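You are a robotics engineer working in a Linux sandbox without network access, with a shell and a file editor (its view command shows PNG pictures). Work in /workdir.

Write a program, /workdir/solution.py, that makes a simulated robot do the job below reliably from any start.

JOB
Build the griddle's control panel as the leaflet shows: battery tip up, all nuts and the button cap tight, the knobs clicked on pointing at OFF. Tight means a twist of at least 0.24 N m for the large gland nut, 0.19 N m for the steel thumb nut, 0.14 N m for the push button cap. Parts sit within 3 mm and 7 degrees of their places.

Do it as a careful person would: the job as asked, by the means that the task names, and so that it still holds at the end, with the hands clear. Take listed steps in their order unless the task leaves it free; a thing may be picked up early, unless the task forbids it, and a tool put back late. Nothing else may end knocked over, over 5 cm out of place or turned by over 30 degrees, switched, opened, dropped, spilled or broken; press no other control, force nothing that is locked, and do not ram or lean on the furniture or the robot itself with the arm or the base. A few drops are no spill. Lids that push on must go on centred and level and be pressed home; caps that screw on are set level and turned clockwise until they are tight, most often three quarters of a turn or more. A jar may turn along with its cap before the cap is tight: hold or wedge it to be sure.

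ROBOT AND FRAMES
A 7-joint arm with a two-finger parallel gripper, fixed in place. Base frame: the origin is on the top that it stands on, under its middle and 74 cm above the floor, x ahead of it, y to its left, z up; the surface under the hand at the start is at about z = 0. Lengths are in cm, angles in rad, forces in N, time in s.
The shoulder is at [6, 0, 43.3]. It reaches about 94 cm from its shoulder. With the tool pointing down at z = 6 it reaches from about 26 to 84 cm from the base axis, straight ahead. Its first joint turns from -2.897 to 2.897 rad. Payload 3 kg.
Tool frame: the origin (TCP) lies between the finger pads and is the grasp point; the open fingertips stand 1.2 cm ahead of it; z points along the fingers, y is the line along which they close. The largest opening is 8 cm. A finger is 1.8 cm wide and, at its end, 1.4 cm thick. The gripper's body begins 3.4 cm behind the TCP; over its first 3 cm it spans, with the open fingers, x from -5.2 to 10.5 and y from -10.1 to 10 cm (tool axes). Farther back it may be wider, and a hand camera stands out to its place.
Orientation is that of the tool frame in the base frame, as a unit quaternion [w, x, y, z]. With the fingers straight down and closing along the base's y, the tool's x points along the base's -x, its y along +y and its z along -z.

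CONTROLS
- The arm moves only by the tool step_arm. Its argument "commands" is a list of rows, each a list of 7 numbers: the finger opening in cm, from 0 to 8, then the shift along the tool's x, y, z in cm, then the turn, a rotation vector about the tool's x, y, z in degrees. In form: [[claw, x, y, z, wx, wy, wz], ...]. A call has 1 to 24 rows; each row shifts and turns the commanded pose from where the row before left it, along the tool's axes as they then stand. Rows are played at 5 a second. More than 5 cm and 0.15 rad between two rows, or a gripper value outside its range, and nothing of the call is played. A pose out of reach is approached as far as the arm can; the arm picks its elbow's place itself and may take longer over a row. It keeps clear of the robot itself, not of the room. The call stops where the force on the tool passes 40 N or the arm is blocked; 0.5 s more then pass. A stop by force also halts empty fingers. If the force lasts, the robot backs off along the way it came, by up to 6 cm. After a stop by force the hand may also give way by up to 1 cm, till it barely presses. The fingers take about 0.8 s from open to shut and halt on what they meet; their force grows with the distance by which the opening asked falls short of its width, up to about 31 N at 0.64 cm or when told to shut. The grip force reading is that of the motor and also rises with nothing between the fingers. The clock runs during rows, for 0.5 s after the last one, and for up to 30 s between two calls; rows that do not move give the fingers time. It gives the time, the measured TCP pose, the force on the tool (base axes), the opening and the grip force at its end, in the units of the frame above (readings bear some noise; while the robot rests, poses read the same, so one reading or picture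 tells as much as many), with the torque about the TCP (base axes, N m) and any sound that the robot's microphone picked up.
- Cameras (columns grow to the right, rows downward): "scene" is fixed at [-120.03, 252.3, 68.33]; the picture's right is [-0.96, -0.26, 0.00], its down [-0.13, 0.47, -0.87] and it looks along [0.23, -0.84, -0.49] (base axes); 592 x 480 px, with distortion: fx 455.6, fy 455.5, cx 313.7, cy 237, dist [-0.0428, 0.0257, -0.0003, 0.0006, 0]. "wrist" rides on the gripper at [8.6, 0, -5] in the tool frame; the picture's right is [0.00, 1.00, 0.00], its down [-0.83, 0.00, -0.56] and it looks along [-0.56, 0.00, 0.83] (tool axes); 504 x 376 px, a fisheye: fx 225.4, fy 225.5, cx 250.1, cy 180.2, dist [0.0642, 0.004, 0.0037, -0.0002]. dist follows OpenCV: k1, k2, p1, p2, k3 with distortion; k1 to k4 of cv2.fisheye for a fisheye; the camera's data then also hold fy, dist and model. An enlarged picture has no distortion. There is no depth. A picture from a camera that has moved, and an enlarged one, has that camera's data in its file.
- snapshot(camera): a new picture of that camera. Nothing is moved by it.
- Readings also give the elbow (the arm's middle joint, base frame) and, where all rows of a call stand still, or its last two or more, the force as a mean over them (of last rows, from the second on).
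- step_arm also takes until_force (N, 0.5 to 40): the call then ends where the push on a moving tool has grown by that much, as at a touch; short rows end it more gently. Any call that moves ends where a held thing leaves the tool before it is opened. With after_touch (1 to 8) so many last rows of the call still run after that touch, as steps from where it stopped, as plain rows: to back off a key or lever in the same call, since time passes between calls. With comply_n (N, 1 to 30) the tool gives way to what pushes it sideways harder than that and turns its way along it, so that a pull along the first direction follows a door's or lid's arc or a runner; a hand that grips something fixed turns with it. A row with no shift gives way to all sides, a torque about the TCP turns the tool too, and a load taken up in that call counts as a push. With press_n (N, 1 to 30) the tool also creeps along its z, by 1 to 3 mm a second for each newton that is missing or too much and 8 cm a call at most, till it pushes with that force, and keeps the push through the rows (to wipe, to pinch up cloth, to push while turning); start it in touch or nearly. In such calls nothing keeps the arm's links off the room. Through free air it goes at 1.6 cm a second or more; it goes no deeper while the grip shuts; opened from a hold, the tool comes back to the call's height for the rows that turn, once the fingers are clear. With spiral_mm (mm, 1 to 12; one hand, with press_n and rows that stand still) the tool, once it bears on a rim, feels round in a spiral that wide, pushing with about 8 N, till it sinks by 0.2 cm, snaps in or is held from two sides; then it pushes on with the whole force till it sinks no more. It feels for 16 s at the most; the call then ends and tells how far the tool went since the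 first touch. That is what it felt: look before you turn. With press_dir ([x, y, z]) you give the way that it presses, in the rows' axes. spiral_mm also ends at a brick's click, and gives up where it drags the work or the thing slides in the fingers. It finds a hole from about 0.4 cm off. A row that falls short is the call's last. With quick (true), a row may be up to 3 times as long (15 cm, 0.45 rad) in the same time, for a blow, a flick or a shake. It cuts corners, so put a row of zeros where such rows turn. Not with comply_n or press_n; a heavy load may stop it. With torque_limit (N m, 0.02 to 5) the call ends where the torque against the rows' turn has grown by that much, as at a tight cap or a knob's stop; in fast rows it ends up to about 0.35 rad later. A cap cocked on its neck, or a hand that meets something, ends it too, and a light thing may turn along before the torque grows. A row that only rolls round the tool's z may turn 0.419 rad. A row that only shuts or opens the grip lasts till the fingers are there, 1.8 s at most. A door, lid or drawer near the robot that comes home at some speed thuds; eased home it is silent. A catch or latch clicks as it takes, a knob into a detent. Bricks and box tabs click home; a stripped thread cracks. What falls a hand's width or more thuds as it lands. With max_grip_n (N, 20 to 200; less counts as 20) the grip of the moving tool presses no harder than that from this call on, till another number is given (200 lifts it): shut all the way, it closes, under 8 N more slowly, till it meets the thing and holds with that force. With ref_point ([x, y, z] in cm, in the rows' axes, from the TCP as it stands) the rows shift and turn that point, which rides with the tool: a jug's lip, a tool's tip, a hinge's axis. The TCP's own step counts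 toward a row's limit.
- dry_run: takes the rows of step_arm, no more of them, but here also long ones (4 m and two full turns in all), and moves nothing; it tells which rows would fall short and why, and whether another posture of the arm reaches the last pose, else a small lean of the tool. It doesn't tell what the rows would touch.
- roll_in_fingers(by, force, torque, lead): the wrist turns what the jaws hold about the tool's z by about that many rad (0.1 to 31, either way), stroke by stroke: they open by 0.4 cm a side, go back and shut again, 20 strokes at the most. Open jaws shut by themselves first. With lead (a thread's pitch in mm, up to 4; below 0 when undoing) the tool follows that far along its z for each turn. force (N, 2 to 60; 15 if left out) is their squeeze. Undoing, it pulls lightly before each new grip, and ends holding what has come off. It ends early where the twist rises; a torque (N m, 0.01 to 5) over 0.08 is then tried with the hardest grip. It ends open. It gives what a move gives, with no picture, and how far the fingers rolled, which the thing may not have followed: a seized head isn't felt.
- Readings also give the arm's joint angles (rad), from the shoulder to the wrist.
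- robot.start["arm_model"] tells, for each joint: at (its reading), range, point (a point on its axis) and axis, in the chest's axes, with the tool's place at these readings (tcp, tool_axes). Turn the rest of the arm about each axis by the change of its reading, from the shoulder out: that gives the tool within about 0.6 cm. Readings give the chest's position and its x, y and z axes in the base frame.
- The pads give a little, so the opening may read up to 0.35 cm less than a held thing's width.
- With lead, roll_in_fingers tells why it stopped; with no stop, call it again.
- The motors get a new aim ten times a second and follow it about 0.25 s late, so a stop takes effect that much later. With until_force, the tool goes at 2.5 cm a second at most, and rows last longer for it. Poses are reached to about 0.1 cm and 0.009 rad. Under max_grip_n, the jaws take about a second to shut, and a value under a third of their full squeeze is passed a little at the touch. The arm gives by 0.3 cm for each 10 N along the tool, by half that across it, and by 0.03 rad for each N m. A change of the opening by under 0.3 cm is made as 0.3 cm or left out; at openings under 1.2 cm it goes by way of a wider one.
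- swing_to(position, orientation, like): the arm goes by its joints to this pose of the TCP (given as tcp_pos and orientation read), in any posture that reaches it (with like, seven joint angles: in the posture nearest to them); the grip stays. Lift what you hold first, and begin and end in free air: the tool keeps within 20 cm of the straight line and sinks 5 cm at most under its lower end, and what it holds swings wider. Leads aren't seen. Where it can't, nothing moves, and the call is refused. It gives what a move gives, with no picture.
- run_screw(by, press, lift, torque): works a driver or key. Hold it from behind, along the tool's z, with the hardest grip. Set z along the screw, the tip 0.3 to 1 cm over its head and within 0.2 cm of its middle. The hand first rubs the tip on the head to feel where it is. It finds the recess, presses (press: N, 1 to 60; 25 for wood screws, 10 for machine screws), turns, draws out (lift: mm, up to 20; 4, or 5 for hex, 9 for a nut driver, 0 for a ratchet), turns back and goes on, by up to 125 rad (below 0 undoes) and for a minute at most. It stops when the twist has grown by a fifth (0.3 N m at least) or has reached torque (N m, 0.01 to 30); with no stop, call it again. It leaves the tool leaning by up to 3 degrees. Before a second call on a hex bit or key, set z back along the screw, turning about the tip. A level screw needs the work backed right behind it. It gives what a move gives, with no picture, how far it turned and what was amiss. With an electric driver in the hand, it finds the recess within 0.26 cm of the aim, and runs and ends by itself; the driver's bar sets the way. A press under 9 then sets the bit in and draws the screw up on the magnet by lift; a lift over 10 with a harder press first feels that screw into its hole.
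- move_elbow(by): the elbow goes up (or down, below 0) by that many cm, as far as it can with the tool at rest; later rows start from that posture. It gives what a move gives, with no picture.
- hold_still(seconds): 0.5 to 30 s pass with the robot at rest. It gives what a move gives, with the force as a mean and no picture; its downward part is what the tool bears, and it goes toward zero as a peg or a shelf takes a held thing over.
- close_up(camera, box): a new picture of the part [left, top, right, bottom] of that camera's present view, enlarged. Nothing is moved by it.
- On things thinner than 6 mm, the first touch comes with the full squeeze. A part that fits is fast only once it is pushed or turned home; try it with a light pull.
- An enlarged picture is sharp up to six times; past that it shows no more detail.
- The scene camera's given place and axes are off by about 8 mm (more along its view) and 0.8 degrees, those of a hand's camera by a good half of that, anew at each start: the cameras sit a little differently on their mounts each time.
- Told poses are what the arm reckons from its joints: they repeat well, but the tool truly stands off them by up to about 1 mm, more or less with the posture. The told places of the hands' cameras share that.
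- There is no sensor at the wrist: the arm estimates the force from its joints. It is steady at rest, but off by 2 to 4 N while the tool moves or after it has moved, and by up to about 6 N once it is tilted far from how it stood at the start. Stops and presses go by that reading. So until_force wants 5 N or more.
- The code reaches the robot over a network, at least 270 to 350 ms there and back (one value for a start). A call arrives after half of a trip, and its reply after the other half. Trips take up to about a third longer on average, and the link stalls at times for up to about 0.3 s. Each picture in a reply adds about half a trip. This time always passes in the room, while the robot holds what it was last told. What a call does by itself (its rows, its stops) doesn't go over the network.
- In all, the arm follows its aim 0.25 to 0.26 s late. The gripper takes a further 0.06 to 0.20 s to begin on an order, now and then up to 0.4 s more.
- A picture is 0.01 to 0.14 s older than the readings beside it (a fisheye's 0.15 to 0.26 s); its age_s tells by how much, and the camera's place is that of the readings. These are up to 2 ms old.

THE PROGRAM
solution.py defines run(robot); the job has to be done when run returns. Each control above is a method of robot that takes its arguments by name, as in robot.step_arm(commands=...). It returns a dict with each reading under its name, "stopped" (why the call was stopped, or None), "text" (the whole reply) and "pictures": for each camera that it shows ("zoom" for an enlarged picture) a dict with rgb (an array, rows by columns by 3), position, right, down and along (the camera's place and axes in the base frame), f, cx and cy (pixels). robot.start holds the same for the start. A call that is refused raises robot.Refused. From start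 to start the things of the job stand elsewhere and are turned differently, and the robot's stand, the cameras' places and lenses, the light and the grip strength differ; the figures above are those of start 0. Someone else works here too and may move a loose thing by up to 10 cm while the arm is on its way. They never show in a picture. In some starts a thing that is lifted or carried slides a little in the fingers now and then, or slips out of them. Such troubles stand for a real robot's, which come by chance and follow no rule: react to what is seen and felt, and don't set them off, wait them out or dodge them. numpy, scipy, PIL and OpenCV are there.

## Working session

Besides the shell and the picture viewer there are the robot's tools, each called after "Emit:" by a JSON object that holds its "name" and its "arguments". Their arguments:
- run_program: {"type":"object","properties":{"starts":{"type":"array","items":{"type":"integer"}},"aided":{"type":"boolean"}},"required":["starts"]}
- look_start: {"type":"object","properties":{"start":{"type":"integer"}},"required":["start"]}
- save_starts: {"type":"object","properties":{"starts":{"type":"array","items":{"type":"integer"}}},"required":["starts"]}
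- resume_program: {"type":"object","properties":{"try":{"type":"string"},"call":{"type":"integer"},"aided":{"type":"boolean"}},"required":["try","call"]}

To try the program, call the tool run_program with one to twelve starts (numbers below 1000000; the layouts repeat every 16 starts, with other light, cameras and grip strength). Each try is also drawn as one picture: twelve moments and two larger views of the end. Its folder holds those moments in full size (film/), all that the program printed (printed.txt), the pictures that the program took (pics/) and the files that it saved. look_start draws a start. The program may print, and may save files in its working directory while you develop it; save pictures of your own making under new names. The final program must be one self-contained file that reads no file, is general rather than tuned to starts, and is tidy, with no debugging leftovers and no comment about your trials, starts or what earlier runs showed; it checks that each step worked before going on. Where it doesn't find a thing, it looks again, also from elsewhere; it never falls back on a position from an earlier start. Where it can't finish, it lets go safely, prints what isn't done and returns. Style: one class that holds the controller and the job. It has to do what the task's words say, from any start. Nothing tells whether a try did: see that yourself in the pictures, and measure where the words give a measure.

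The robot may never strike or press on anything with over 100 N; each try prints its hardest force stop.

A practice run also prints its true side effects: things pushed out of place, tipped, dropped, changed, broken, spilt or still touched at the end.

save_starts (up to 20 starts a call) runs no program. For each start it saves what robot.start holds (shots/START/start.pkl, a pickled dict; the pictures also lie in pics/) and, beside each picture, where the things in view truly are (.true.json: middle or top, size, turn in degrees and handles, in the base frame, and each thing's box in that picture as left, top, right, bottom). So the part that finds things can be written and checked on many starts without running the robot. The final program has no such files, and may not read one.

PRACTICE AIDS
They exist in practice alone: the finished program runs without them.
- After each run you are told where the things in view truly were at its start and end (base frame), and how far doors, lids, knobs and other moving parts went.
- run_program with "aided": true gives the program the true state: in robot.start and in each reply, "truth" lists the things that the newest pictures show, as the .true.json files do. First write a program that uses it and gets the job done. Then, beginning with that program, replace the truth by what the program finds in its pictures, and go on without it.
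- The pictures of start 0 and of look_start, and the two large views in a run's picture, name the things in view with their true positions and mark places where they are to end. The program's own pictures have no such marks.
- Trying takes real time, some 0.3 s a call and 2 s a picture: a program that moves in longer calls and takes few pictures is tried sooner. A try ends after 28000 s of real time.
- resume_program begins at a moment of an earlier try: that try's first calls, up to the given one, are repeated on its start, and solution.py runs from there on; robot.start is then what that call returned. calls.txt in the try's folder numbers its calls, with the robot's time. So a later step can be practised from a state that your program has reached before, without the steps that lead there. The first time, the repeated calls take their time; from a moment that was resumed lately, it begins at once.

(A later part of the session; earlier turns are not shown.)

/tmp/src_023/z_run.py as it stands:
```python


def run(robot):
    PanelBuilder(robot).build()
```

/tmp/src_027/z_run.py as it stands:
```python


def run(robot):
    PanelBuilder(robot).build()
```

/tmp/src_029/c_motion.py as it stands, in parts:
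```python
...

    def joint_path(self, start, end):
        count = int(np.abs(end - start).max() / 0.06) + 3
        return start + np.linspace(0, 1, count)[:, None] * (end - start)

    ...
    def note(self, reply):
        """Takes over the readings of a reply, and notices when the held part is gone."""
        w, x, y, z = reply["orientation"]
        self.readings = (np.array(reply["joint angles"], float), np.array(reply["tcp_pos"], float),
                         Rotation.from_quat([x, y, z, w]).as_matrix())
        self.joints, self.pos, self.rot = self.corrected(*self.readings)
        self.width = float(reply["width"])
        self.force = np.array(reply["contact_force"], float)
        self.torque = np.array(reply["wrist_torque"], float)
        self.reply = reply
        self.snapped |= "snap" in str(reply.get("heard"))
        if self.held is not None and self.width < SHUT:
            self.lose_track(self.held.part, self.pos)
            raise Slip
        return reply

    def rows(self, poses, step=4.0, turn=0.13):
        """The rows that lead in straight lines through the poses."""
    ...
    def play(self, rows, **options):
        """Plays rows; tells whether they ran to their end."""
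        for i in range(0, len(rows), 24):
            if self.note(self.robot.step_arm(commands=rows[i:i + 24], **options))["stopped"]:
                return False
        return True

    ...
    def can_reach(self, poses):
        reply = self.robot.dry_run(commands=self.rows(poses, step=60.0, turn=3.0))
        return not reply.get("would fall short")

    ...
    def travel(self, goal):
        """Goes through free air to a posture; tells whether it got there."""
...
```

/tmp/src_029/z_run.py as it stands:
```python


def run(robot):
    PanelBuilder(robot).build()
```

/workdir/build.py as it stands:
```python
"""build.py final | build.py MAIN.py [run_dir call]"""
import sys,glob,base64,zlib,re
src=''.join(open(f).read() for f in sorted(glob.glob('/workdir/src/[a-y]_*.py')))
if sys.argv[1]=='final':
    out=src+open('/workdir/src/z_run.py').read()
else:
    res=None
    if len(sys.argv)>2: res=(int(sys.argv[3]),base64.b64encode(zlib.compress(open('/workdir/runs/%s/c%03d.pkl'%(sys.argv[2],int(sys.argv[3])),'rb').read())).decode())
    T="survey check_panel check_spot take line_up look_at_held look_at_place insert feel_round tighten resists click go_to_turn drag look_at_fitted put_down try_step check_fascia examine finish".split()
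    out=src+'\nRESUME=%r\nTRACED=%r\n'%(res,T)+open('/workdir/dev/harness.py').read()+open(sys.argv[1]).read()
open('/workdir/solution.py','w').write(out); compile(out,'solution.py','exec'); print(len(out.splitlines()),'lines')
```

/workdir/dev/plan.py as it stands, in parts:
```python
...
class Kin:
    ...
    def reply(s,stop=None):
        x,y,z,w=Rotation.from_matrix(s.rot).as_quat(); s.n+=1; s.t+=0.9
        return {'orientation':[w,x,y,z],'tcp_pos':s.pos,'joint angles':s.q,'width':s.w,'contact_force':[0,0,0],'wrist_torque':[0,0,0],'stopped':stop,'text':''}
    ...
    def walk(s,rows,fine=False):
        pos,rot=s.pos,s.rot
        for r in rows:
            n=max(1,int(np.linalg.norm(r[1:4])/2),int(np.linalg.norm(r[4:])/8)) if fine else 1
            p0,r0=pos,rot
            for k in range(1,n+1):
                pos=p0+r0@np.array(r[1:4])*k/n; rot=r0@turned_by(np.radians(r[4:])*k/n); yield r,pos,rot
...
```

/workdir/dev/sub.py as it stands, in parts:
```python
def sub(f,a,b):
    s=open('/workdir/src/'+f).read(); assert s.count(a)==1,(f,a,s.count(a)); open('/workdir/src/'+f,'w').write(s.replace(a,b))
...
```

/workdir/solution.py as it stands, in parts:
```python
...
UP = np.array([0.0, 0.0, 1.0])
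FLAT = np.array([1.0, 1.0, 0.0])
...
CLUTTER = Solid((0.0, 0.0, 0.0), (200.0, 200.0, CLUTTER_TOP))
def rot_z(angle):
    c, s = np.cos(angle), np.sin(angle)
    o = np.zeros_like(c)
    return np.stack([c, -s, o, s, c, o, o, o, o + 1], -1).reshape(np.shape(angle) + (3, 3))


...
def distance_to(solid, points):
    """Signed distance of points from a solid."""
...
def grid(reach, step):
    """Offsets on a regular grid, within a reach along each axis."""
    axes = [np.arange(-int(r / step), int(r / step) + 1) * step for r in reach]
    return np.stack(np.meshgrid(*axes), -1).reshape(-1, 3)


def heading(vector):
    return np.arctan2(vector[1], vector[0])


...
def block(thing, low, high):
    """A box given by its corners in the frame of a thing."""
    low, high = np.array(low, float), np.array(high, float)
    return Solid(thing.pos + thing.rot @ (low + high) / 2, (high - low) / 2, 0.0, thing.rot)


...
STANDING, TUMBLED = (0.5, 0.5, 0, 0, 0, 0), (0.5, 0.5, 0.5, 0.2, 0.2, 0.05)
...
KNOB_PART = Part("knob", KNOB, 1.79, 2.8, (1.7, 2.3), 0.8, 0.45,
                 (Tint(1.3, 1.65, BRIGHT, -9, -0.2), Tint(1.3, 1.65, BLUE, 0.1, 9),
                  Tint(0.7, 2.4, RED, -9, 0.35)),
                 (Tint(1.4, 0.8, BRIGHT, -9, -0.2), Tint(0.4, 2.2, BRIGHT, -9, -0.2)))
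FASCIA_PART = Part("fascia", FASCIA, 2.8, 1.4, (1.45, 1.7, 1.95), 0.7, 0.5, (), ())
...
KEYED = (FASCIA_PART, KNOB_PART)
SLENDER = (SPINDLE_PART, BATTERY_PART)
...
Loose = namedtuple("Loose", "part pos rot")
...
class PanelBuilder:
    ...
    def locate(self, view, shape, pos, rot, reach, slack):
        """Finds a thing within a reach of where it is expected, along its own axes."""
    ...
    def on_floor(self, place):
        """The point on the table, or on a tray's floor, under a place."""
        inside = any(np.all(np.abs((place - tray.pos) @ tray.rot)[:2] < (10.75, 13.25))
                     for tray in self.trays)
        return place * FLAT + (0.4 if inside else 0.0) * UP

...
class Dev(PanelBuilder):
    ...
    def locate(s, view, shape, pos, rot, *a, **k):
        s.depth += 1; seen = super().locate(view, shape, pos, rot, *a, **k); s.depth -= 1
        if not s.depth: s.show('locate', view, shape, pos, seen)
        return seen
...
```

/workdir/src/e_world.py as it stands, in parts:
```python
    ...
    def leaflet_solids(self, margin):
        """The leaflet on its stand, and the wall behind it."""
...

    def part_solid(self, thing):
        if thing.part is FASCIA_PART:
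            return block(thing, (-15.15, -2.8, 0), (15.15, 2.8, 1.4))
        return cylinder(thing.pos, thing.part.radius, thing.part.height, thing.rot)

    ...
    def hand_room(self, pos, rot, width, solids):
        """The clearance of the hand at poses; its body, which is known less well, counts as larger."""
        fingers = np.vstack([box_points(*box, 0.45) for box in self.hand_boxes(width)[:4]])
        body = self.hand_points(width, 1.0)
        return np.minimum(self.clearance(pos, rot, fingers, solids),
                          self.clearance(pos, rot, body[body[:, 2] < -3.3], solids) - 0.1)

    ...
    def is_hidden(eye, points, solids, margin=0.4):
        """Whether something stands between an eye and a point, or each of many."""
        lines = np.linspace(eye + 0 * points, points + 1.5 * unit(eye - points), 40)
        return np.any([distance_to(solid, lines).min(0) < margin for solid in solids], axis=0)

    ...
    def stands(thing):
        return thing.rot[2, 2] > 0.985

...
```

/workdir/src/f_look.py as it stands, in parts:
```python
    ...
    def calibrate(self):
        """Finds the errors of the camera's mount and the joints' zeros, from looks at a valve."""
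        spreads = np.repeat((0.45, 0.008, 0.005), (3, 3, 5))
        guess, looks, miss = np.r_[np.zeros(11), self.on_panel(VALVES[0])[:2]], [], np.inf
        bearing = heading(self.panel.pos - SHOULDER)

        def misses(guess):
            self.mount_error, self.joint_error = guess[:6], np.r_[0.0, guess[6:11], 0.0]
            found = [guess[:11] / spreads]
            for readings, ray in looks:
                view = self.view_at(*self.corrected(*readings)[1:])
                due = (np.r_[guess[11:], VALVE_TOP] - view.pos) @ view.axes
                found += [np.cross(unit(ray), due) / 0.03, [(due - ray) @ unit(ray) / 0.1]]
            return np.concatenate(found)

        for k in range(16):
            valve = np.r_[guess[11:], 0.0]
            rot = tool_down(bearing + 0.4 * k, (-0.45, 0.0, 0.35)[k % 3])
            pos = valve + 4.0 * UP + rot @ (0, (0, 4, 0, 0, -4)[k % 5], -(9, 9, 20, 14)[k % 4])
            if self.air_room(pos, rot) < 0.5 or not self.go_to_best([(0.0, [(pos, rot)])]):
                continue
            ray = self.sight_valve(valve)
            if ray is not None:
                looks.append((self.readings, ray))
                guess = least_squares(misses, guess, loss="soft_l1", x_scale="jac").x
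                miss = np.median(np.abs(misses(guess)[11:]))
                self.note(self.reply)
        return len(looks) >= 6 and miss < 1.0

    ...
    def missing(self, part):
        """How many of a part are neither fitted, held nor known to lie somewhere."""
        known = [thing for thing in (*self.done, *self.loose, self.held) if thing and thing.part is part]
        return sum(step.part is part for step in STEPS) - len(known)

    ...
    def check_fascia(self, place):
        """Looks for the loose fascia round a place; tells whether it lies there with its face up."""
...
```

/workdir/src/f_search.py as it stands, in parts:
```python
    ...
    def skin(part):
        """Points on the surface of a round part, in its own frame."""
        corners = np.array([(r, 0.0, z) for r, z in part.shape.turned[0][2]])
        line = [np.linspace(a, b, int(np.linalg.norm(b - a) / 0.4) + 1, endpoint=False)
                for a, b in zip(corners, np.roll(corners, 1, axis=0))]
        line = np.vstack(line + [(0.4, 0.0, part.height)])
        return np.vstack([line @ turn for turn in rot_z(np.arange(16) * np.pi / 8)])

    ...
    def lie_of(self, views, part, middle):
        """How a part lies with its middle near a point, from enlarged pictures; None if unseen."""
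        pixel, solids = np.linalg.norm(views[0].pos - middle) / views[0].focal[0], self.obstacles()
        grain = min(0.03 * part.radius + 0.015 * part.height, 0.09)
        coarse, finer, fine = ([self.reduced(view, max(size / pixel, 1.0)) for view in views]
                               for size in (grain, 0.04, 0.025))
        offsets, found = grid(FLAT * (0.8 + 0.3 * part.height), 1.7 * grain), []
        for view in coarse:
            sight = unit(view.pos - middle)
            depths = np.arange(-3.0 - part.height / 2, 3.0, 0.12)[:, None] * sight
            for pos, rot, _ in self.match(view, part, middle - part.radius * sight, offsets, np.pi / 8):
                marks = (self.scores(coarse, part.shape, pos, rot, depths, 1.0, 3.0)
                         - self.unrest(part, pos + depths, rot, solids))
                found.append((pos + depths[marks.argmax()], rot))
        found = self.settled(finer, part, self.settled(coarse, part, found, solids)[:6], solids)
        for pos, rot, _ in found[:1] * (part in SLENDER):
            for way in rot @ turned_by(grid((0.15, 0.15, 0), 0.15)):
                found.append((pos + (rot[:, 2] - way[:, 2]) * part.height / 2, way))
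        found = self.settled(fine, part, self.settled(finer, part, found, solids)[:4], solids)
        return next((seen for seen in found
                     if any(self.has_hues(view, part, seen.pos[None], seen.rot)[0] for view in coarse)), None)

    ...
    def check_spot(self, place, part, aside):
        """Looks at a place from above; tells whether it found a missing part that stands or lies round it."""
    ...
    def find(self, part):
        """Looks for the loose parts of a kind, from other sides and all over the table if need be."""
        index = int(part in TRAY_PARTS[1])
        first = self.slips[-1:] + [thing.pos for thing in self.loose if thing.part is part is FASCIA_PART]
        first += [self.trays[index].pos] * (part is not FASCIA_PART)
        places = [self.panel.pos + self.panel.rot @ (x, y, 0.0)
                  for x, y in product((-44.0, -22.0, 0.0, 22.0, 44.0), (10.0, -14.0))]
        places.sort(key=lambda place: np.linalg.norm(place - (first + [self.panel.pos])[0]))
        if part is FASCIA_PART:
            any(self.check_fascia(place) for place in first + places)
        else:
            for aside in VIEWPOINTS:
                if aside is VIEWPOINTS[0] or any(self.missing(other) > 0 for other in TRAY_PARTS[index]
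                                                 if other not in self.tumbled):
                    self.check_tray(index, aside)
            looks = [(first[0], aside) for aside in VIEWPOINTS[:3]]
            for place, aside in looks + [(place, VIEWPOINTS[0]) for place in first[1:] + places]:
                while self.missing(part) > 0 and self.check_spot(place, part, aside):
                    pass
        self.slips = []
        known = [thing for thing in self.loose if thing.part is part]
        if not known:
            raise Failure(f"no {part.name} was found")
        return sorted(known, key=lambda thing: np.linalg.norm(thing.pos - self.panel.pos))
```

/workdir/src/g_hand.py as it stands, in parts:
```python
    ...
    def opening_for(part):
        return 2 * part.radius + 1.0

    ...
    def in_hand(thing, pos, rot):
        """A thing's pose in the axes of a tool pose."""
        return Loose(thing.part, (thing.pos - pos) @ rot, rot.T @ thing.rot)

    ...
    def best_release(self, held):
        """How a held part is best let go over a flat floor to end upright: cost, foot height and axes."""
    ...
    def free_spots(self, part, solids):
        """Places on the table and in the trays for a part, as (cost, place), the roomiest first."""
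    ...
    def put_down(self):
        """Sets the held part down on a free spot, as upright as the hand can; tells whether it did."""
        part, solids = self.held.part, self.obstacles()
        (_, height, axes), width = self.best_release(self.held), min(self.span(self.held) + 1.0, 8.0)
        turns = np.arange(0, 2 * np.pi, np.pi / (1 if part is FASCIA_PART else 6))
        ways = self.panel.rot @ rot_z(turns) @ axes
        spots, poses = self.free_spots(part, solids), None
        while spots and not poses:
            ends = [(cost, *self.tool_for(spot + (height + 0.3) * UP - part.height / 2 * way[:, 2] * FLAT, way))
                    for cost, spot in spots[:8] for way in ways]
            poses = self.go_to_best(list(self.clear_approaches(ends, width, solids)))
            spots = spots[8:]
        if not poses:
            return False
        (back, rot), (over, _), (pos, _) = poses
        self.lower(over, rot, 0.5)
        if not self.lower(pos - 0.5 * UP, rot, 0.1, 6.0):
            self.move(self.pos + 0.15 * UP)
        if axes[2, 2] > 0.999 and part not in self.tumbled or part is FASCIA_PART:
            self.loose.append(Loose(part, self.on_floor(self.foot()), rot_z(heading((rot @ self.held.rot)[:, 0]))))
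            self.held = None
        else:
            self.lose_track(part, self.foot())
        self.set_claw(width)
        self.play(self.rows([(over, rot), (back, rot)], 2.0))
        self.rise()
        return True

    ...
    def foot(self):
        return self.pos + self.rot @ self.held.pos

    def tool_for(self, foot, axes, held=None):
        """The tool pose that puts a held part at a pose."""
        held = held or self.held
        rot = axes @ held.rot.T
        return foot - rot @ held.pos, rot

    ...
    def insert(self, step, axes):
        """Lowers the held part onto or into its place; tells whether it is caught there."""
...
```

```bash
cd /workdir; cat src/d_vision.py; cat dev/full.py; sed -n 90,140p dev/harness.py
```

```text
    # ------------------------------------------------------------------ pictures

    def told_view(self, picture):
        """A picture with the camera's data as the robot tells them."""
        axes = np.array([picture["right"], picture["down"], picture["along"]], float).T
        rgb = np.asarray(picture["rgb"], np.float32)
        return View(rgb, np.log(rgb + 12.0), np.array(picture["position"], float),
                    Rotation.from_matrix(axes).as_matrix(),
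                    np.array([picture["f"], picture.get("fy") or picture["f"]]),
                    np.array([picture["cx"], picture["cy"]]),
                    picture["dist"] if picture.get("model") == "fisheye" else None,
                    self.pos, self.rot, self.width, {})

    def view_at(self, pos, rot):
        """How the camera stands with the tool at a pose, by what calibration found out."""
        carry = rot @ self.lens.tool_rot.T
        eye, axes = pos + carry @ (self.lens.pos - self.lens.tool_pos), carry @ self.lens.axes
        return self.lens._replace(pos=eye + axes @ self.mount_error[:3], tool_pos=pos, tool_rot=rot,
                                  axes=axes @ turned_by(self.mount_error[3:]))

    def view_from(self, picture):
        here = self.view_at(self.pos, self.rot)
        return self.told_view(picture)._replace(pos=here.pos, axes=here.axes)

    @staticmethod
    def project(view, points):
        ray = (points - view.pos) @ view.axes
        if view.dist is None:
            return view.centre + view.focal * ray[..., :2] / np.maximum(ray[..., 2:], 0.01)
        radius = np.hypot(ray[..., :1], ray[..., 1:2]) + 1e-9
        angle = np.minimum(np.arctan2(radius, ray[..., 2:]), 1.4)
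        bent = angle * np.polyval([*view.dist[::-1], 1.0], angle ** 2)
        return view.centre + view.focal * ray[..., :2] * bent / radius

    def in_sight(self, view, points):
        """Which points are in the picture and not behind the hand."""
        pixels = self.project(view, points)
        seen = np.all((pixels > 2) & (pixels < np.array(view.rgb.shape[1::-1]) - 3), axis=-1)
        if view.dist is not None:
            seen &= np.linalg.norm(pixels - view.centre, axis=-1) < 1.1 * view.focal[0]
        eye = (view.pos - view.tool_pos) @ view.tool_rot
        ray = (points - view.tool_pos) @ view.tool_rot - eye + 1e-9
        for low, high in self.hand_boxes(view.width)[:5]:
            a, b = (low - eye) / ray, (high - eye) / ray
            enter, leave = np.minimum(a, b).max(-1), np.maximum(a, b).min(-1)
            seen &= (enter > leave) | (leave < 0) | (enter > 0.97)
        return seen

    @staticmethod
    def sample(image, pixels):
        flat = pixels.reshape(-1, 2).astype(np.float32)
        rows = np.pad(flat, ((0, 1000 - len(flat) % 1000), (0, 0))).reshape(-1, 1000, 2)
        values = cv2.remap(image, rows, None, cv2.INTER_LINEAR, borderMode=cv2.BORDER_REPLICATE)
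        depth = image.shape[2]
        return values.reshape(-1, depth)[:len(flat)].reshape(*pixels.shape[:-1], depth)

    @staticmethod
    def slopes(image, blur):
        smooth = cv2.GaussianBlur(image, (0, 0), blur)
        return [cv2.Sobel(smooth, -1, *order, scale=blur / 8) for order in ((1, 0), (0, 1))]

    def edge_field(self, image, blur):
        """For each pixel, the doubled direction of the edge there, as long as it is distinct."""
        gx, gy = self.slopes(image, blur)
        xx, yy, xy = (gx * gx).sum(-1), (gy * gy).sum(-1), (gx * gy).sum(-1)
        return np.dstack([xx - yy, 2 * xy]) / (xx + yy + FAINT_EDGE ** 2)[..., None]

    # ------------------------------------------------------------------ outlines

    @staticmethod
    @lru_cache(None)
    def material(profile):
        """A map of a profile's inside, 100 pixels to the cm."""
        inside = np.zeros((1400, 300), np.uint8)
        cv2.fillPoly(inside, [np.round((np.array(profile) + (0, 1)) * 100).astype(np.int32)], 1)
        return cv2.erode(inside, np.ones((3, 3))) > 0

    def outline(self, shape, eye, spacing):
        """Points and tangents on the edges of a shape that show from an eye in its frame."""
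        points, tangents = [], []
        for x, y, profile in shape.turned:
            away, facing = np.hypot(eye[0] - x, eye[1] - y), heading(eye - (x, y, 0))
            for (r, z), (next_r, next_z) in zip(profile, profile[1:] + profile[:1]):
                if r > 0:
                    turn = np.linspace(0, 2 * np.pi, int(2 * np.pi * r / spacing) + 3, endpoint=False)
                    points.append(rot_z(turn) @ (r, 0, z) + (x, y, 0))
                    tangents.append(rot_z(turn)[:, :, 1])
                if next_z - z > 0.25 and 0 < r < away:
                    side = np.linspace((r, 0, z), (next_r, 0, next_z), int((next_z - z) / spacing) + 3)
                    for turn in facing + np.array([1, -1]) * np.arccos(r / away):
                        points.append(side[1:-1] @ rot_z(turn).T + (x, y, 0))
                        tangents.append(np.tile(UP, (len(side) - 2, 1)))
        for start, end in shape.edges:
            along = np.subtract(end, start)
            points.append(np.linspace(start, end, int(np.linalg.norm(along) / spacing) + 3)[1:-1])
            tangents.append(np.tile(unit(along), (len(points[-1]), 1)))
        points, tangents = np.vstack(points), np.vstack(tangents)
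        rays = points[:, None] + unit(eye - points)[:, None] * (0.04 * 1.14 ** np.arange(42))[:, None]
        shown = points[:, 2] > shape.floor
        for x, y, profile in shape.turned + shape.cover:
            radius = np.minimum(np.hypot(rays[..., 0] - x, rays[..., 1] - y) * 100 + 0.5, 299)
            height = np.clip(rays[..., 2] * 100 + 100.5, 0, 1399)
            shown &= ~self.material(profile)[height.astype(int), radius.astype(int)].any(1)
        return points[shown], tangents[shown]

    def trace(self, view, shape, pos, rot, gap):
        """The outline of a thing in a view, a point every gap pixels: points and their normals."""
        eye = view.pos
        spacing = gap * np.linalg.norm(eye - pos) / view.focal[0]
        points, tangents = self.outline(shape, (eye - pos) @ rot, spacing)
        points, tangents = pos + points @ rot.T, tangents @ rot.T
        along = unit(self.project(view, points + 0.01 * tangents) - self.project(view, points))
        return points, along[:, ::-1] * (1, -1)

    def scores(self, views, shape, pos, rot, offsets, blur, gap=5.0, masked=True):
        """How well the pictures' edges follow a thing's outline, for each offset of the thing."""
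        total, share = np.zeros(len(offsets)), 0.0
        for view in views:
            if blur not in view.fields:
                view.fields[blur] = self.edge_field(view.log, blur)
            points, normals = self.trace(view, shape, pos, rot, gap)
            seen = self.in_sight(view, points) | (not masked)
            if not seen.any():
                continue
            x, y = normals[seen].T
            field = self.sample(view.fields[blur], self.project(view, points[seen] + offsets[:, None]))
            total += (field[..., 0] @ (x * x - y * y) + field[..., 1] @ (2 * x * y)) / len(seen)
            share += seen.mean()
        return total / max(share, 0.6)

    def score(self, views, shape, pos, rot):
        return self.scores(views, shape, pos, rot, np.zeros((1, 3)), 1.0, 2.5)[0]

    def nearest_edges(self, view, pixels, normals, reach):
        """How far along its normal each pixel lies from an edge, and how distinct that edge is."""
        if "slopes" not in view.fields:
            view.fields["slopes"] = self.slopes(view.log, 1.0)
        steps = np.arange(-reach - 0.25, reach + 0.3, 0.25)
        places = pixels[:, None] + steps[:, None] * normals[:, None]
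        gx, gy = (self.sample(slope, places) for slope in view.fields["slopes"])
        x, y = normals[:, None, :1], normals[:, None, 1:]
        across, along = np.linalg.norm(gx * x + gy * y, axis=-1), np.linalg.norm(gy * x - gx * y, axis=-1)
        peak = across[:, 1:-1]
        is_edge = (peak >= across[:, :-2]) & (peak > across[:, 2:]) & (peak > 2 * along[:, 1:-1])
        distinct = is_edge * peak / (peak + FAINT_EDGE)
        best = (distinct * np.exp(-0.5 * (steps[1:-1] / reach) ** 2)).argmax(1)
        return steps[1:-1][best], distinct[np.arange(len(best)), best]

    def fit(self, views, shape, pos, rot, slack):
        """Draws a thing's pose onto the edges; slack tells its freedom along and about its axes."""
        change = np.zeros(6)
        for reach in (3.0, 3.0, 2.5, 2.0, 2.0):
            here, axes = pos + rot @ change[:3], rot @ turned_by(change[3:])
            normal, pull, count = np.zeros((6, 6)), np.zeros(6), 0
            for view in views:
                points, normals = self.trace(view, shape, here, axes, 3.0)
                seen = self.in_sight(view, points)
                points, normals = points[seen], normals[seen]
                if not seen.any():
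                    continue
                pixels = self.project(view, points)
                miss, distinct = self.nearest_edges(view, pixels, normals, reach)
                moves = [*rot.T, *(np.cross(axis, points - here) for axis in rot.T)]
                slope = np.array([((self.project(view, points + 1e-3 * move) - pixels) * normals).sum(1)
                                  for move in moves]) / 1e-3
                weight = distinct ** 2 / (1 + (2.5 * miss / reach) ** 2)
                normal, pull = normal + slope * weight @ slope.T, pull + slope @ (weight * miss)
                count += len(points)
            prior = (1 + count / 60) / (np.array(slack) + 1e-6) ** 2
            change += np.linalg.solve(normal + np.diag(prior), pull - prior * change)
        pos, rot = pos + rot @ change[:3], rot @ turned_by(change[3:])
        return Sighting(pos, rot, self.score(views, shape, pos, rot))

    def locate(self, view, shape, pos, rot, reach, slack):
        """Finds a thing within a reach of where it is expected, along its own axes."""
        pixel = np.linalg.norm(view.pos - pos) / view.focal[0]
        blur = float(np.clip(round(max(reach) / pixel / 25), 2, 4))
        for blur, reach in ((blur, reach), (1.0, np.minimum(reach, 2 * blur * pixel))):
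            offsets = grid(reach, 1.3 * blur * pixel) @ rot.T
            pos = pos + offsets[self.scores([view], shape, pos, rot, offsets, blur).argmax()]
        return self.fit([view], shape, pos, rot, slack)

    def hunt(self, views, shape, middle, reach, yaws, cell=0.5):
        """The best pose for a large thing on the table, by its level edges."""
        points, tangents = self.outline(shape, np.array([0.0, 0.0, 500.0]), 1.0)
        level = np.abs(tangents[:, 2]) < 0.1
        points, tangents = points[level], tangents[level]
        margin, half = int(np.hypot(*points[:, :2].T).max() / cell) + 2, int(reach / cell)
        size = 2 * (margin + half) + 1
        plane = (grid((margin + half + 0.5, margin + half + 0.5, 0), 1) * cell + middle * FLAT)
        plane = plane.reshape(size, size, 3)
        fields = {}
        for z in np.unique(points[:, 2].round()):
            height = points[points[:, 2].round() == z, 2].mean()
            total, seen = np.zeros((size, size, 2), np.float32), np.zeros((size, size, 1), np.float32)
            for view in views:
                shown = self.in_sight(view, plane + height * UP)[..., None]
                smooth = cv2.GaussianBlur(view.log, (0, 0), 0.8)
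                top_view = self.sample(smooth, self.project(view, plane + height * UP))
                total, seen = total + shown * self.edge_field(top_view, 1.0), seen + shown
            fields[z] = np.moveaxis(total / np.maximum(seen, 1), 2, 0).copy()
        best, best_yaw = np.full((2 * half + 1,) * 2, -np.inf, np.float32), np.zeros((2 * half + 1,) * 2)
        for yaw in yaws:
            total = np.zeros_like(best)
            for point, tangent in zip(points @ rot_z(yaw).T, tangents @ rot_z(yaw).T):
                column, row = np.round(point[:2] / cell).astype(int) + margin
                field = fields[point[2].round()][:, row:row + len(best), column:column + len(best)]
                doubled = 2 * heading(tangent)
                total -= float(np.cos(doubled)) * field[0] + float(np.sin(doubled)) * field[1]
            best_yaw[total > best] = yaw
            best = np.maximum(best, total)
        found = []
        for _ in range(5):
            row, column = np.unravel_index(best.argmax(), best.shape)
            pos, rot = plane[row + margin, column + margin], rot_z(best_yaw[row, column])
            offsets = grid((2.5, 0, 0), 0.25) @ rot.T
            pos = pos + offsets[self.scores(views, shape, pos, rot, offsets, 1.0).argmax()]
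            pos, rot, _ = self.fit(views, shape, pos, rot, (3, 3, 0, 0, 0, 0.2))
            marks = [self.locate(view, shape, pos, rot, (1.5, 1.5, 0), (1, 1, 0, 0, 0, 0.03)).score
                     for view in views if self.in_sight(view, pos[None])[0]]
            found.append(Sighting(pos, rot, np.mean(sorted(marks)[-2:] or [0.0])))
            cv2.circle(best, (int(column), int(row)), 6, -np.inf, -1)
        return max(found, key=lambda sighting: sighting.score)

    def on_floor(self, place):
        """The point on the table, or on a tray's floor, under a place."""
        inside = any(np.all(np.abs((place - tray.pos) @ tray.rot)[:2] < (10.75, 13.25))
                     for tray in self.trays)
        return place * FLAT + (0.4 if inside else 0.0) * UP

def main(a):
    if RESUME:
        a.prepare = lambda: None
        global STEPS
        todo, a.do_step = a.do_step, lambda step: a.done.remove(step) if step in a.done else todo(step)
    a.build()
    def lie_of(s, views, part, middle):
        s.depth += 1; seen = super().lie_of(views, part, middle); s.depth -= 1
        s.log('     LIE', part.name, [v.fields['n'] for v in views], middle.round(2).tolist())
        if seen: s.show('lie', views[0], part.shape, middle - seen.rot[:, 2] * part.height / 2, seen)
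        return seen
    def suspects(s, view, part):
        s.depth += 1; found = super().suspects(view, part); s.depth -= 1
        s.log('     SUSPECTS', part.name, view.fields.get('n'), [m.round(1).tolist() for m in found[:4]]); return found
    def calibrate(s):
        s.depth += 1; r = super().calibrate(); s.depth -= 1; s.log('   calibrate', r, s.mount_error.round(3).tolist(), s.joint_error.round(4).tolist()); return r
    def take_stock(s, *a, **k):
        s.depth += 1; super().take_stock(*a, **k); s.depth -= 1
        s.log('   stock:', '; '.join('%s %s' % (t.part.name, t.pos.round(1)) for t in s.loose))

    def do_step(s, step):
        s.checkpoint('before ' + step.part.name); t = s.robot.t; s.tries = 0
        try: return super().do_step(step)
        finally: s.summary = getattr(s, 'summary', '') + ' %s%s:%.0f' % (step.part.name.split()[-1][:3], '(%d)' % s.tries if s.tries > 1 else '', s.robot.t - t)
    def note(s, reply):
        try: return super().note(reply)
        except Slip:
            s.log('SLIP at', s.pos); print('SLIP', s.robot.n, s.pos); raise

def _traced(name):
    def f(s, *a, **k):
        if name == 'try_step': s.tries += 1
        t0 = _time.process_time(); s.log('>', name, *[(x.part.name, getattr(x, 'x', None) if isinstance(x, Step) else x.pos) if isinstance(x, (Step, Loose)) else x.name if isinstance(x, Part) else '' for x in a])
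        r = getattr(PanelBuilder, name)(s, *a, **k)
        s.log('<', name, r if isinstance(r, (bool, np.bool_, float, str, type(None))) else '', 'cpu %.1f' % (_time.process_time() - t0), ('held', s.held.pos, s.held.rot[:, 2]) if s.held else ''); return r
    return f
for _n in TRACED:
    if hasattr(PanelBuilder, _n): setattr(Dev, _n, _traced(_n))

def run(robot):
    spy = Spy(robot, RESUME[0] if RESUME else 0)
    if RESUME:
        a = Dev.__new__(Dev); a.robot = spy; a.restore(pickle.loads(zlib.decompress(base64.b64decode(RESUME[1]))))
        if 'tcp_pos' in robot.start: a.note(robot.start)
    else: a = Dev(spy)
    try: main(a)
    finally:
        pickle.dump(getattr(a, 'fits', []), open('fits.pkl', 'wb')); print(getattr(a, 'summary', ''), '| calls', spy.n, 'time %.0f' % spy.t, 'cpu %.0f' % _time.process_time())
```

```bash
cd /workdir; python build.py final; awk 'length>110 {print FILENAME": "FNR": "length": "$0}' src/*.py; awk 'length>100' solution.py | wc -l
cat > dev/unused.py <<'E'
import ast,re,collections
s=open('/workdir/solution.py').read(); t=ast.parse(s)
names=collections.Counter(re.findall(r'[A-Za-z_]\w*',re.sub(r'""".*?"""|#.*','',s,flags=re.S&0)))
for n in ast.walk(t):
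    if isinstance(n,(ast.FunctionDef,ast.ClassDef)) and names[n.name]<2 and not n.name.startswith('__'): print('unused def',n.name)
    if isinstance(n,ast.FunctionDef):
        st={x.id for x in ast.walk(n) if isinstance(x,ast.Name) and isinstance(x.ctx,ast.Store)}|{a.arg for a in n.args.args}
        ld={x.id for x in ast.walk(n) if isinstance(x,ast.Name) and isinstance(x.ctx,ast.Load)}
        if st-ld-{'_'}: print(n.name,'unused',st-ld-{'_'})
for n in t.body:
    for x in ast.walk(n) if isinstance(n,ast.Assign) else ():
        if isinstance(x,ast.Name) and isinstance(x.ctx,ast.Store) and names[x.id]<2: print('unused const',x.id)
    if isinstance(n,(ast.Import,ast.ImportFrom)):
        for a in n.names:
            if names[(a.asname or a.name)]<2: print('unused import',a.name)
A=[x for x in ast.walk(t) if isinstance(x,ast.Attribute) and isinstance(x.value,ast.Name) and x.value.id=='self']
print('never read',{x.attr for x in A if isinstance(x.ctx,ast.Store)}-{x.attr for x in A if isinstance(x.ctx,ast.Load)})
defs={n.name for n in ast.walk(t) if isinstance(n,ast.FunctionDef)}
print('never set',{x.attr for x in A}-{x.attr for x in A if isinstance(x.ctx,ast.Store)}-defs)
E
python dev/unused.py
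```

```text
1951 lines
src/c_motion.py: 17: 116:         q7 = q7[np.all([distance_to(solid, wrist) > 7.0 for solid in [CLUTTER, *self.leaflet_solids(0.0)]], axis=0)]
src/c_motion.py: 260: 113:             if self.travel(q) and (len(poses) == 1 or self.can_reach(poses[1:] + [(poses[0][0], poses[-1][1])])):
src/e_world.py: 42: 111:         solids += [block(tray, (-10.9, -13.4, 0), (10.9, 13.4, 1.4))._replace(wall=0.3) for tray in self.trays]
src/f_look.py: 28: 111:                     cost = 2 * abs(lean + 0.4) + 0.3 * farther[k] + 3 * self.is_hidden(eyes[k], point, screens)
src/f_look.py: 225: 111:         offsets = np.vstack([grid((1.0, 1.5, 0), 0.25) @ flat.rot.T + z * sight for z in np.arange(0, 8, 0.3)])
src/g_hand.py: 22: 116:         """The poses that lead from free air to just over a pose, and down; empty fingers go in along themselves."""
src/g_hand.py: 52: 111:         turns = np.arange(0, 2 * np.pi, np.pi / (1 if part is FASCIA_PART else 8 if part is KNOB_PART else 12))
src/g_hand.py: 83: 112:                 ends.append((6.0 * self.best_release(self.in_hand(thing, pos, rot))[0] + costs.min(), pos, rot))
src/g_hand.py: 133: 115:             reach, slack = ((0.8, 0.8, 0), STANDING) if self.stands(thing) else ((0.1,) * 3, (0.1,) * 3 + (0,) * 3)
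src/g_hand.py: 195: 119:         room = np.max([self.hand_room(pos + shifts, rot, self.opening_for(part), walls) for pos, rot in hands], axis=0)
src/g_hand.py: 199: 111:         worth = (np.minimum(room, ample) + np.minimum(gaps[-1], 0.6) + 3.0 * np.minimum(gaps.min(0), ample / 2)
src/g_hand.py: 213: 115:             top, beside = skin[skin[:, 2] > skin[:, 2].max() - 0.1].mean(0), 0.9 * rot_z(np.arange(5) * 1.26)[:, 0]
src/g_hand.py: 250: 113:         self.play(self.rows([(place + (self.pos - over) * FLAT, rot) for place in (over + 0.3 * UP, back)], 2.0))
src/g_hand.py: 297: 112:             ends = [(cost, *self.tool_for(spot + (height + 0.3) * UP - part.height / 2 * way[:, 2] * FLAT, way))
src/g_hand.py: 308: 115:             self.loose.append(Loose(part, self.on_floor(self.foot()), rot_z(heading((rot @ self.held.rot)[:, 0]))))
src/g_hand.py: 413: 111:                 return self.panel.rot if step.part in KEYED else rot_z(heading(poses[0][1] @ before.rot[:, 0]))
96
joint_path unused {'self'}
part_solid unused {'self'}
never read {'force'}
never set set()
```

```bash
cd /workdir; python - <<'E'
import sys; sys.path.insert(0,'dev')
from sub import *
sub('c_motion.py','''        q7 = q7[np.all([distance_to(solid, wrist) > 7.0 for solid in [CLUTTER, *self.leaflet_solids(0.0)]], axis=0)]
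''','''        solids = [CLUTTER, *self.leaflet_solids(0.0)]
        q7 = q7[np.all([distance_to(solid, wrist) > 7.0 for solid in solids], axis=0)]
''')
sub('c_motion.py','''            if self.travel(q) and (len(poses) == 1 or self.can_reach(poses[1:] + [(poses[0][0], poses[-1][1])])):
''','''            there_and_back = poses[1:] + [(poses[0][0], poses[-1][1])]
            if self.travel(q) and (len(poses) == 1 or self.can_reach(there_and_back)):
''')
sub('c_motion.py','''    def joint_path(self, start, end):''','''    @staticmethod
    def joint_path(start, end):''')
sub('c_motion.py','''        self.force = np.array(reply["contact_force"], float)
''','')
sub('e_world.py','''    def part_solid(self, thing):''','''    @staticmethod
    def part_solid(thing):''')
sub('e_world.py','''        solids += [block(tray, (-10.9, -13.4, 0), (10.9, 13.4, 1.4))._replace(wall=0.3) for tray in self.trays]
''','''        solids += [block(tray, (-10.9, -13.4, 0), (10.9, 13.4, 1.4))._replace(wall=0.3)
                   for tray in self.trays]
''')
sub('f_look.py','''                    cost = 2 * abs(lean + 0.4) + 0.3 * farther[k] + 3 * self.is_hidden(eyes[k], point, screens)
                    options.append((cost, [(places[k], rot)]))
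''','''                    hidden = self.is_hidden(eyes[k], point, screens)
                    options.append((2 * abs(lean + 0.4) + 0.3 * farther[k] + 3 * hidden, [(places[k], rot)]))
''')
sub('f_look.py','''        offsets = np.vstack([grid((1.0, 1.5, 0), 0.25) @ flat.rot.T + z * sight for z in np.arange(0, 8, 0.3)])
''','''        layer = grid((1.0, 1.5, 0), 0.25) @ flat.rot.T
        offsets = np.vstack([layer + z * sight for z in np.arange(0, 8, 0.3)])
''')
sub('f_look.py','def misses(guess)','def residuals(guess)')
sub('f_look.py','least_squares(misses,','least_squares(residuals,')
sub('f_look.py','np.abs(misses(guess)','np.abs(residuals(guess)')
sub('g_hand.py','''        """The poses that lead from free air to just over a pose, and down; empty fingers go in along themselves."""
''','''        """The poses from free air to just over a pose, and down; empty fingers go in along themselves."""
''')
sub('g_hand.py','''        turns = np.arange(0, 2 * np.pi, np.pi / (1 if part is FASCIA_PART else 8 if part is KNOB_PART else 12))
''','''        count = 2 if part is FASCIA_PART else 16 if part is KNOB_PART else 24
        turns = np.linspace(0, 2 * np.pi, count, endpoint=False)
''')
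sub('g_hand.py','''                ends.append((6.0 * self.best_release(self.in_hand(thing, pos, rot))[0] + costs.min(), pos, rot))
''','''                release = self.best_release(self.in_hand(thing, pos, rot))[0]
                ends.append((6.0 * release + costs.min(), pos, rot))
''')
sub('g_hand.py','''            reach, slack = ((0.8, 0.8, 0), STANDING) if self.stands(thing) else ((0.1,) * 3, (0.1,) * 3 + (0,) * 3)
            seen = self.locate(view, part.shape, thing.pos, thing.rot, reach, slack)
''','''            reach, slack = (0.1, 0.1, 0.1), (0.1, 0.1, 0.1, 0, 0, 0)
            if self.stands(thing):
                reach, slack = (0.8, 0.8, 0), STANDING
            seen = self.locate(view, part.shape, thing.pos, thing.rot, reach, slack)
''')
sub('g_hand.py','''        room = np.max([self.hand_room(pos + shifts, rot, self.opening_for(part), walls) for pos, rot in hands], axis=0)
''','''        room = np.max([self.hand_room(pos + shifts, rot, self.opening_for(part), walls)
                       for pos, rot in hands], axis=0)
''')
sub('g_hand.py','''        worth = (np.minimum(room, ample) + np.minimum(gaps[-1], 0.6) + 3.0 * np.minimum(gaps.min(0), ample / 2)
                 - 0.025 / ample * lengths + 0.015 * self.variety * shifts @ self.dice.normal(size=3))
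''','''        worth = np.minimum(room, ample) + np.minimum(gaps[-1], 0.6) + 3.0 * np.minimum(gaps.min(0), ample / 2)
        worth += 0.015 * self.variety * shifts @ self.dice.normal(size=3) - 0.025 / ample * lengths
''')
sub('g_hand.py','''            top, beside = skin[skin[:, 2] > skin[:, 2].max() - 0.1].mean(0), 0.9 * rot_z(np.arange(5) * 1.26)[:, 0]
''','''            top = skin[skin[:, 2] > skin[:, 2].max() - 0.1].mean(0)
            beside = 0.9 * rot_z(np.arange(5) * 1.26)[:, 0]
''')
sub('g_hand.py','''        self.play(self.rows([(place + (self.pos - over) * FLAT, rot) for place in (over + 0.3 * UP, back)], 2.0))
''','''        moved = (self.pos - over) * FLAT
        self.play(self.rows([(over + moved + 0.3 * UP, rot), (back + moved, rot)], 2.0))
''')
sub('g_hand.py','''            ends = [(cost, *self.tool_for(spot + (height + 0.3) * UP - part.height / 2 * way[:, 2] * FLAT, way))
                    for cost, spot in spots[:8] for way in ways]
''','''            ends = [(cost, *self.tool_for(spot + foot, way))
                    for cost, spot in spots[:8] for foot, way in zip(feet, ways)]
''')
sub('g_hand.py','''        spots, poses = self.free_spots(part, solids), None
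''','''        feet = (height + 0.3) * UP - part.height / 2 * ways[:, :, 2] * FLAT
        spots, poses = self.free_spots(part, solids), None
''')
sub('g_hand.py','''            self.loose.append(Loose(part, self.on_floor(self.foot()), rot_z(heading((rot @ self.held.rot)[:, 0]))))
''','''            yaw = heading(rot @ self.held.rot[:, 0])
            self.loose.append(Loose(part, self.on_floor(self.foot()), rot_z(yaw)))
''')
sub('g_hand.py','''                return self.panel.rot if step.part in KEYED else rot_z(heading(poses[0][1] @ before.rot[:, 0]))
''','''                planned = poses[0][1] @ before.rot
                return self.panel.rot if step.part in KEYED else rot_z(heading(planned[:, 0]))
''')
sub('f_search.py','''        for pos, rot, _ in found[:1] * (part in SLENDER):
            for way''','''        if found and part in SLENDER:
            pos, rot, _ = found[0]
            for way''')
sub('f_search.py','''            any(self.check_fascia(place) for place in first + places)
''','''            for place in first + places:
                if self.check_fascia(place):
                    break
''')
sub('f_search.py','''                while self.missing(part) > 0 and self.check_spot(place, part, aside):
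                    pass
''','''                for _ in range(self.missing(part)):
                    if not self.check_spot(place, part, aside):
                        break
''')
E
grep -n "self.force\|\.force" dev/*.py src/*.py | head; python build.py final; python dev/unused.py; awk 'length>110' solution.py; cat dev/inject.py
```

```text
dev/e1.py:13:        print(step.part.name, ok, 'foot', a.pos + a.rot @ a.held.pos - place, a.force)
dev/e3.py:12:        print(step.part.name, ok, 'foot', foot(), a.force); a.checkpoint('down')
dev/e3.py:20:                    a.play([[0, 0, 0, 0.005, 0, 0, 15]] * 2, torque_limit=0.3); print(j, i, foot(), a.force, a.torque, a.reply['stopped'])
dev/e4.py:15:            ok = a.play([[0, 0, 0, 0.008, 0, 0, 15]] * 12, torque_limit=0.3); print(j, a.pos, a.force, t0, a.torque, 'yaw %.1f' % np.degrees(y0 - heading(-a.rot[:, 0])), a.reply['stopped'])
dev/e4.py:18:                    a.play([[0, 0, 0, 0.0, 0, 0, 3]]); print('   ', a.force, a.torque, 'yaw %.1f' % np.degrees(y0 - heading(-a.rot[:, 0])), a.width, {a: b for a, b in a.reply.items() if a not in KNOWN and 'joints' not in a})
dev/e5.py:19:        print(step.part.name, ok, 'foot', a.foot() - a.on_panel(step.x), a.force, bool(a.reply['stopped']))
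dev/e5.py:28:                a.lower(a.pos - 1.0 * UP, step=0.1, force=f); print('   push', f, a.foot()[2], a.force, a.reply['stopped'] is not None, {k: v for k, v in a.reply.items() if k not in KNOWN and 'joints' not in k and 'stopped' not in k})
dev/e5.py:29:            a.lower(a.pos + 0.4 * UP, step=0.1, force=8); print('   pull', a.foot()[2], a.force, a.reply['stopped'] is not None)
dev/e7.py:18:        print(step.part.name, ok, 'foot', a.foot() - a.on_panel(step.x), a.force, bool(a.reply['stopped']))
dev/e7.py:29:                    a.lower(a.pos - 1.0 * UP, step=0.1, force=f); print('   push', f, a.foot()[2].round(2), a.force, a.reply['stopped'] is not None, {k: v for k, v in a.reply.items() if k not in KNOWN and 'joints' not in k and 'stop' not in k})
1970 lines
never read set()
never set set()

def drop(a, rng, start, step):
    part = step.part
    u = rng.uniform(0, 1) if rng.random() < 0.5 else -1
    goal = a.on_panel(step.x)
    if u < 0:
        a.move(a.pos + (start[2] + rng.uniform(3, 8) - a.foot()[2]) * UP); v = np.array([*rng.normal(0, 0.15, 2), 1.0])
    else:
        pos = (start * (1 - u) + goal * u) * FLAT + (10.0 + a.held.pos[2] + rng.uniform(0, 2.5)) * UP
        v = unit((goal - start) * FLAT) * rng.uniform(0.5, 2.5) * min(1, 5 * u, 5 - 5 * u)
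        if part is FASCIA_PART:
            rot = rot_z(rng.normal(0, 0.1)) @ a.rot @ turned_by(rng.normal(0, 0.05, 3)); opts = [(0.0, [(pos - 2 * v, rot), (pos + v, rot)])]
        else: opts = [(0.0, [(pos - 2 * v, tool_down(y, l)), (pos + v, tool_down(y, l))]) for y in np.arange(8) * 0.785 for l in [rng.uniform(-0.2, 0.2)]]
        a.go_to_best([o for o in opts if min(a.air_room(*p) for p in o[1]) > 0.3])
    d = [float(x) for x in v @ a.rot]; a.lose_track(part, a.pos); a.claw = a.opening_for(part)
    a.play([[0.0, *d, 0, 0, 0], [a.claw, *d, 0, 0, 0], [a.claw, *d, 0, 0, 0], [a.claw, 0, 0, 0, 0, 0, 0]])
    a.log('DROP', part.name, round(u, 2)); a.summary = getattr(a, 'summary', '') + ' !%.1f' % u
    raise Slip

def main(a):
    rng = np.random.default_rng(int(abs(a.pos[0] * 1000 + a.robot.start['joint angles'][0] * 1e5)) + SEED)
    todo = {k for k, s in enumerate(STEPS) if rng.random() < CHANCE.get(s.part.name, OTHER)}
    take = a.take
    def taken(thing, step):
        a.log('KNOWN', thing.part.name, ((thing.pos - a.panel.pos) @ a.panel.rot).round(1), 't%.0f' % np.degrees(np.arccos(np.clip(thing.rot[2, 2], -1, 1))))
        ok = take(thing, step)
        if ok and len(a.done) in todo:
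            todo.discard(len(a.done)); drop(a, rng, thing.pos, step)
        return ok
    a.take = taken
    a.build()
SEED, CHANCE, OTHER = 0, {'fascia': 0.5}, 0.4
```

```bash
cd /workdir; rm -rf /tmp/src_032; cp -r src /tmp/src_032; python build.py dev/full.py
```

```text
2107 lines
```

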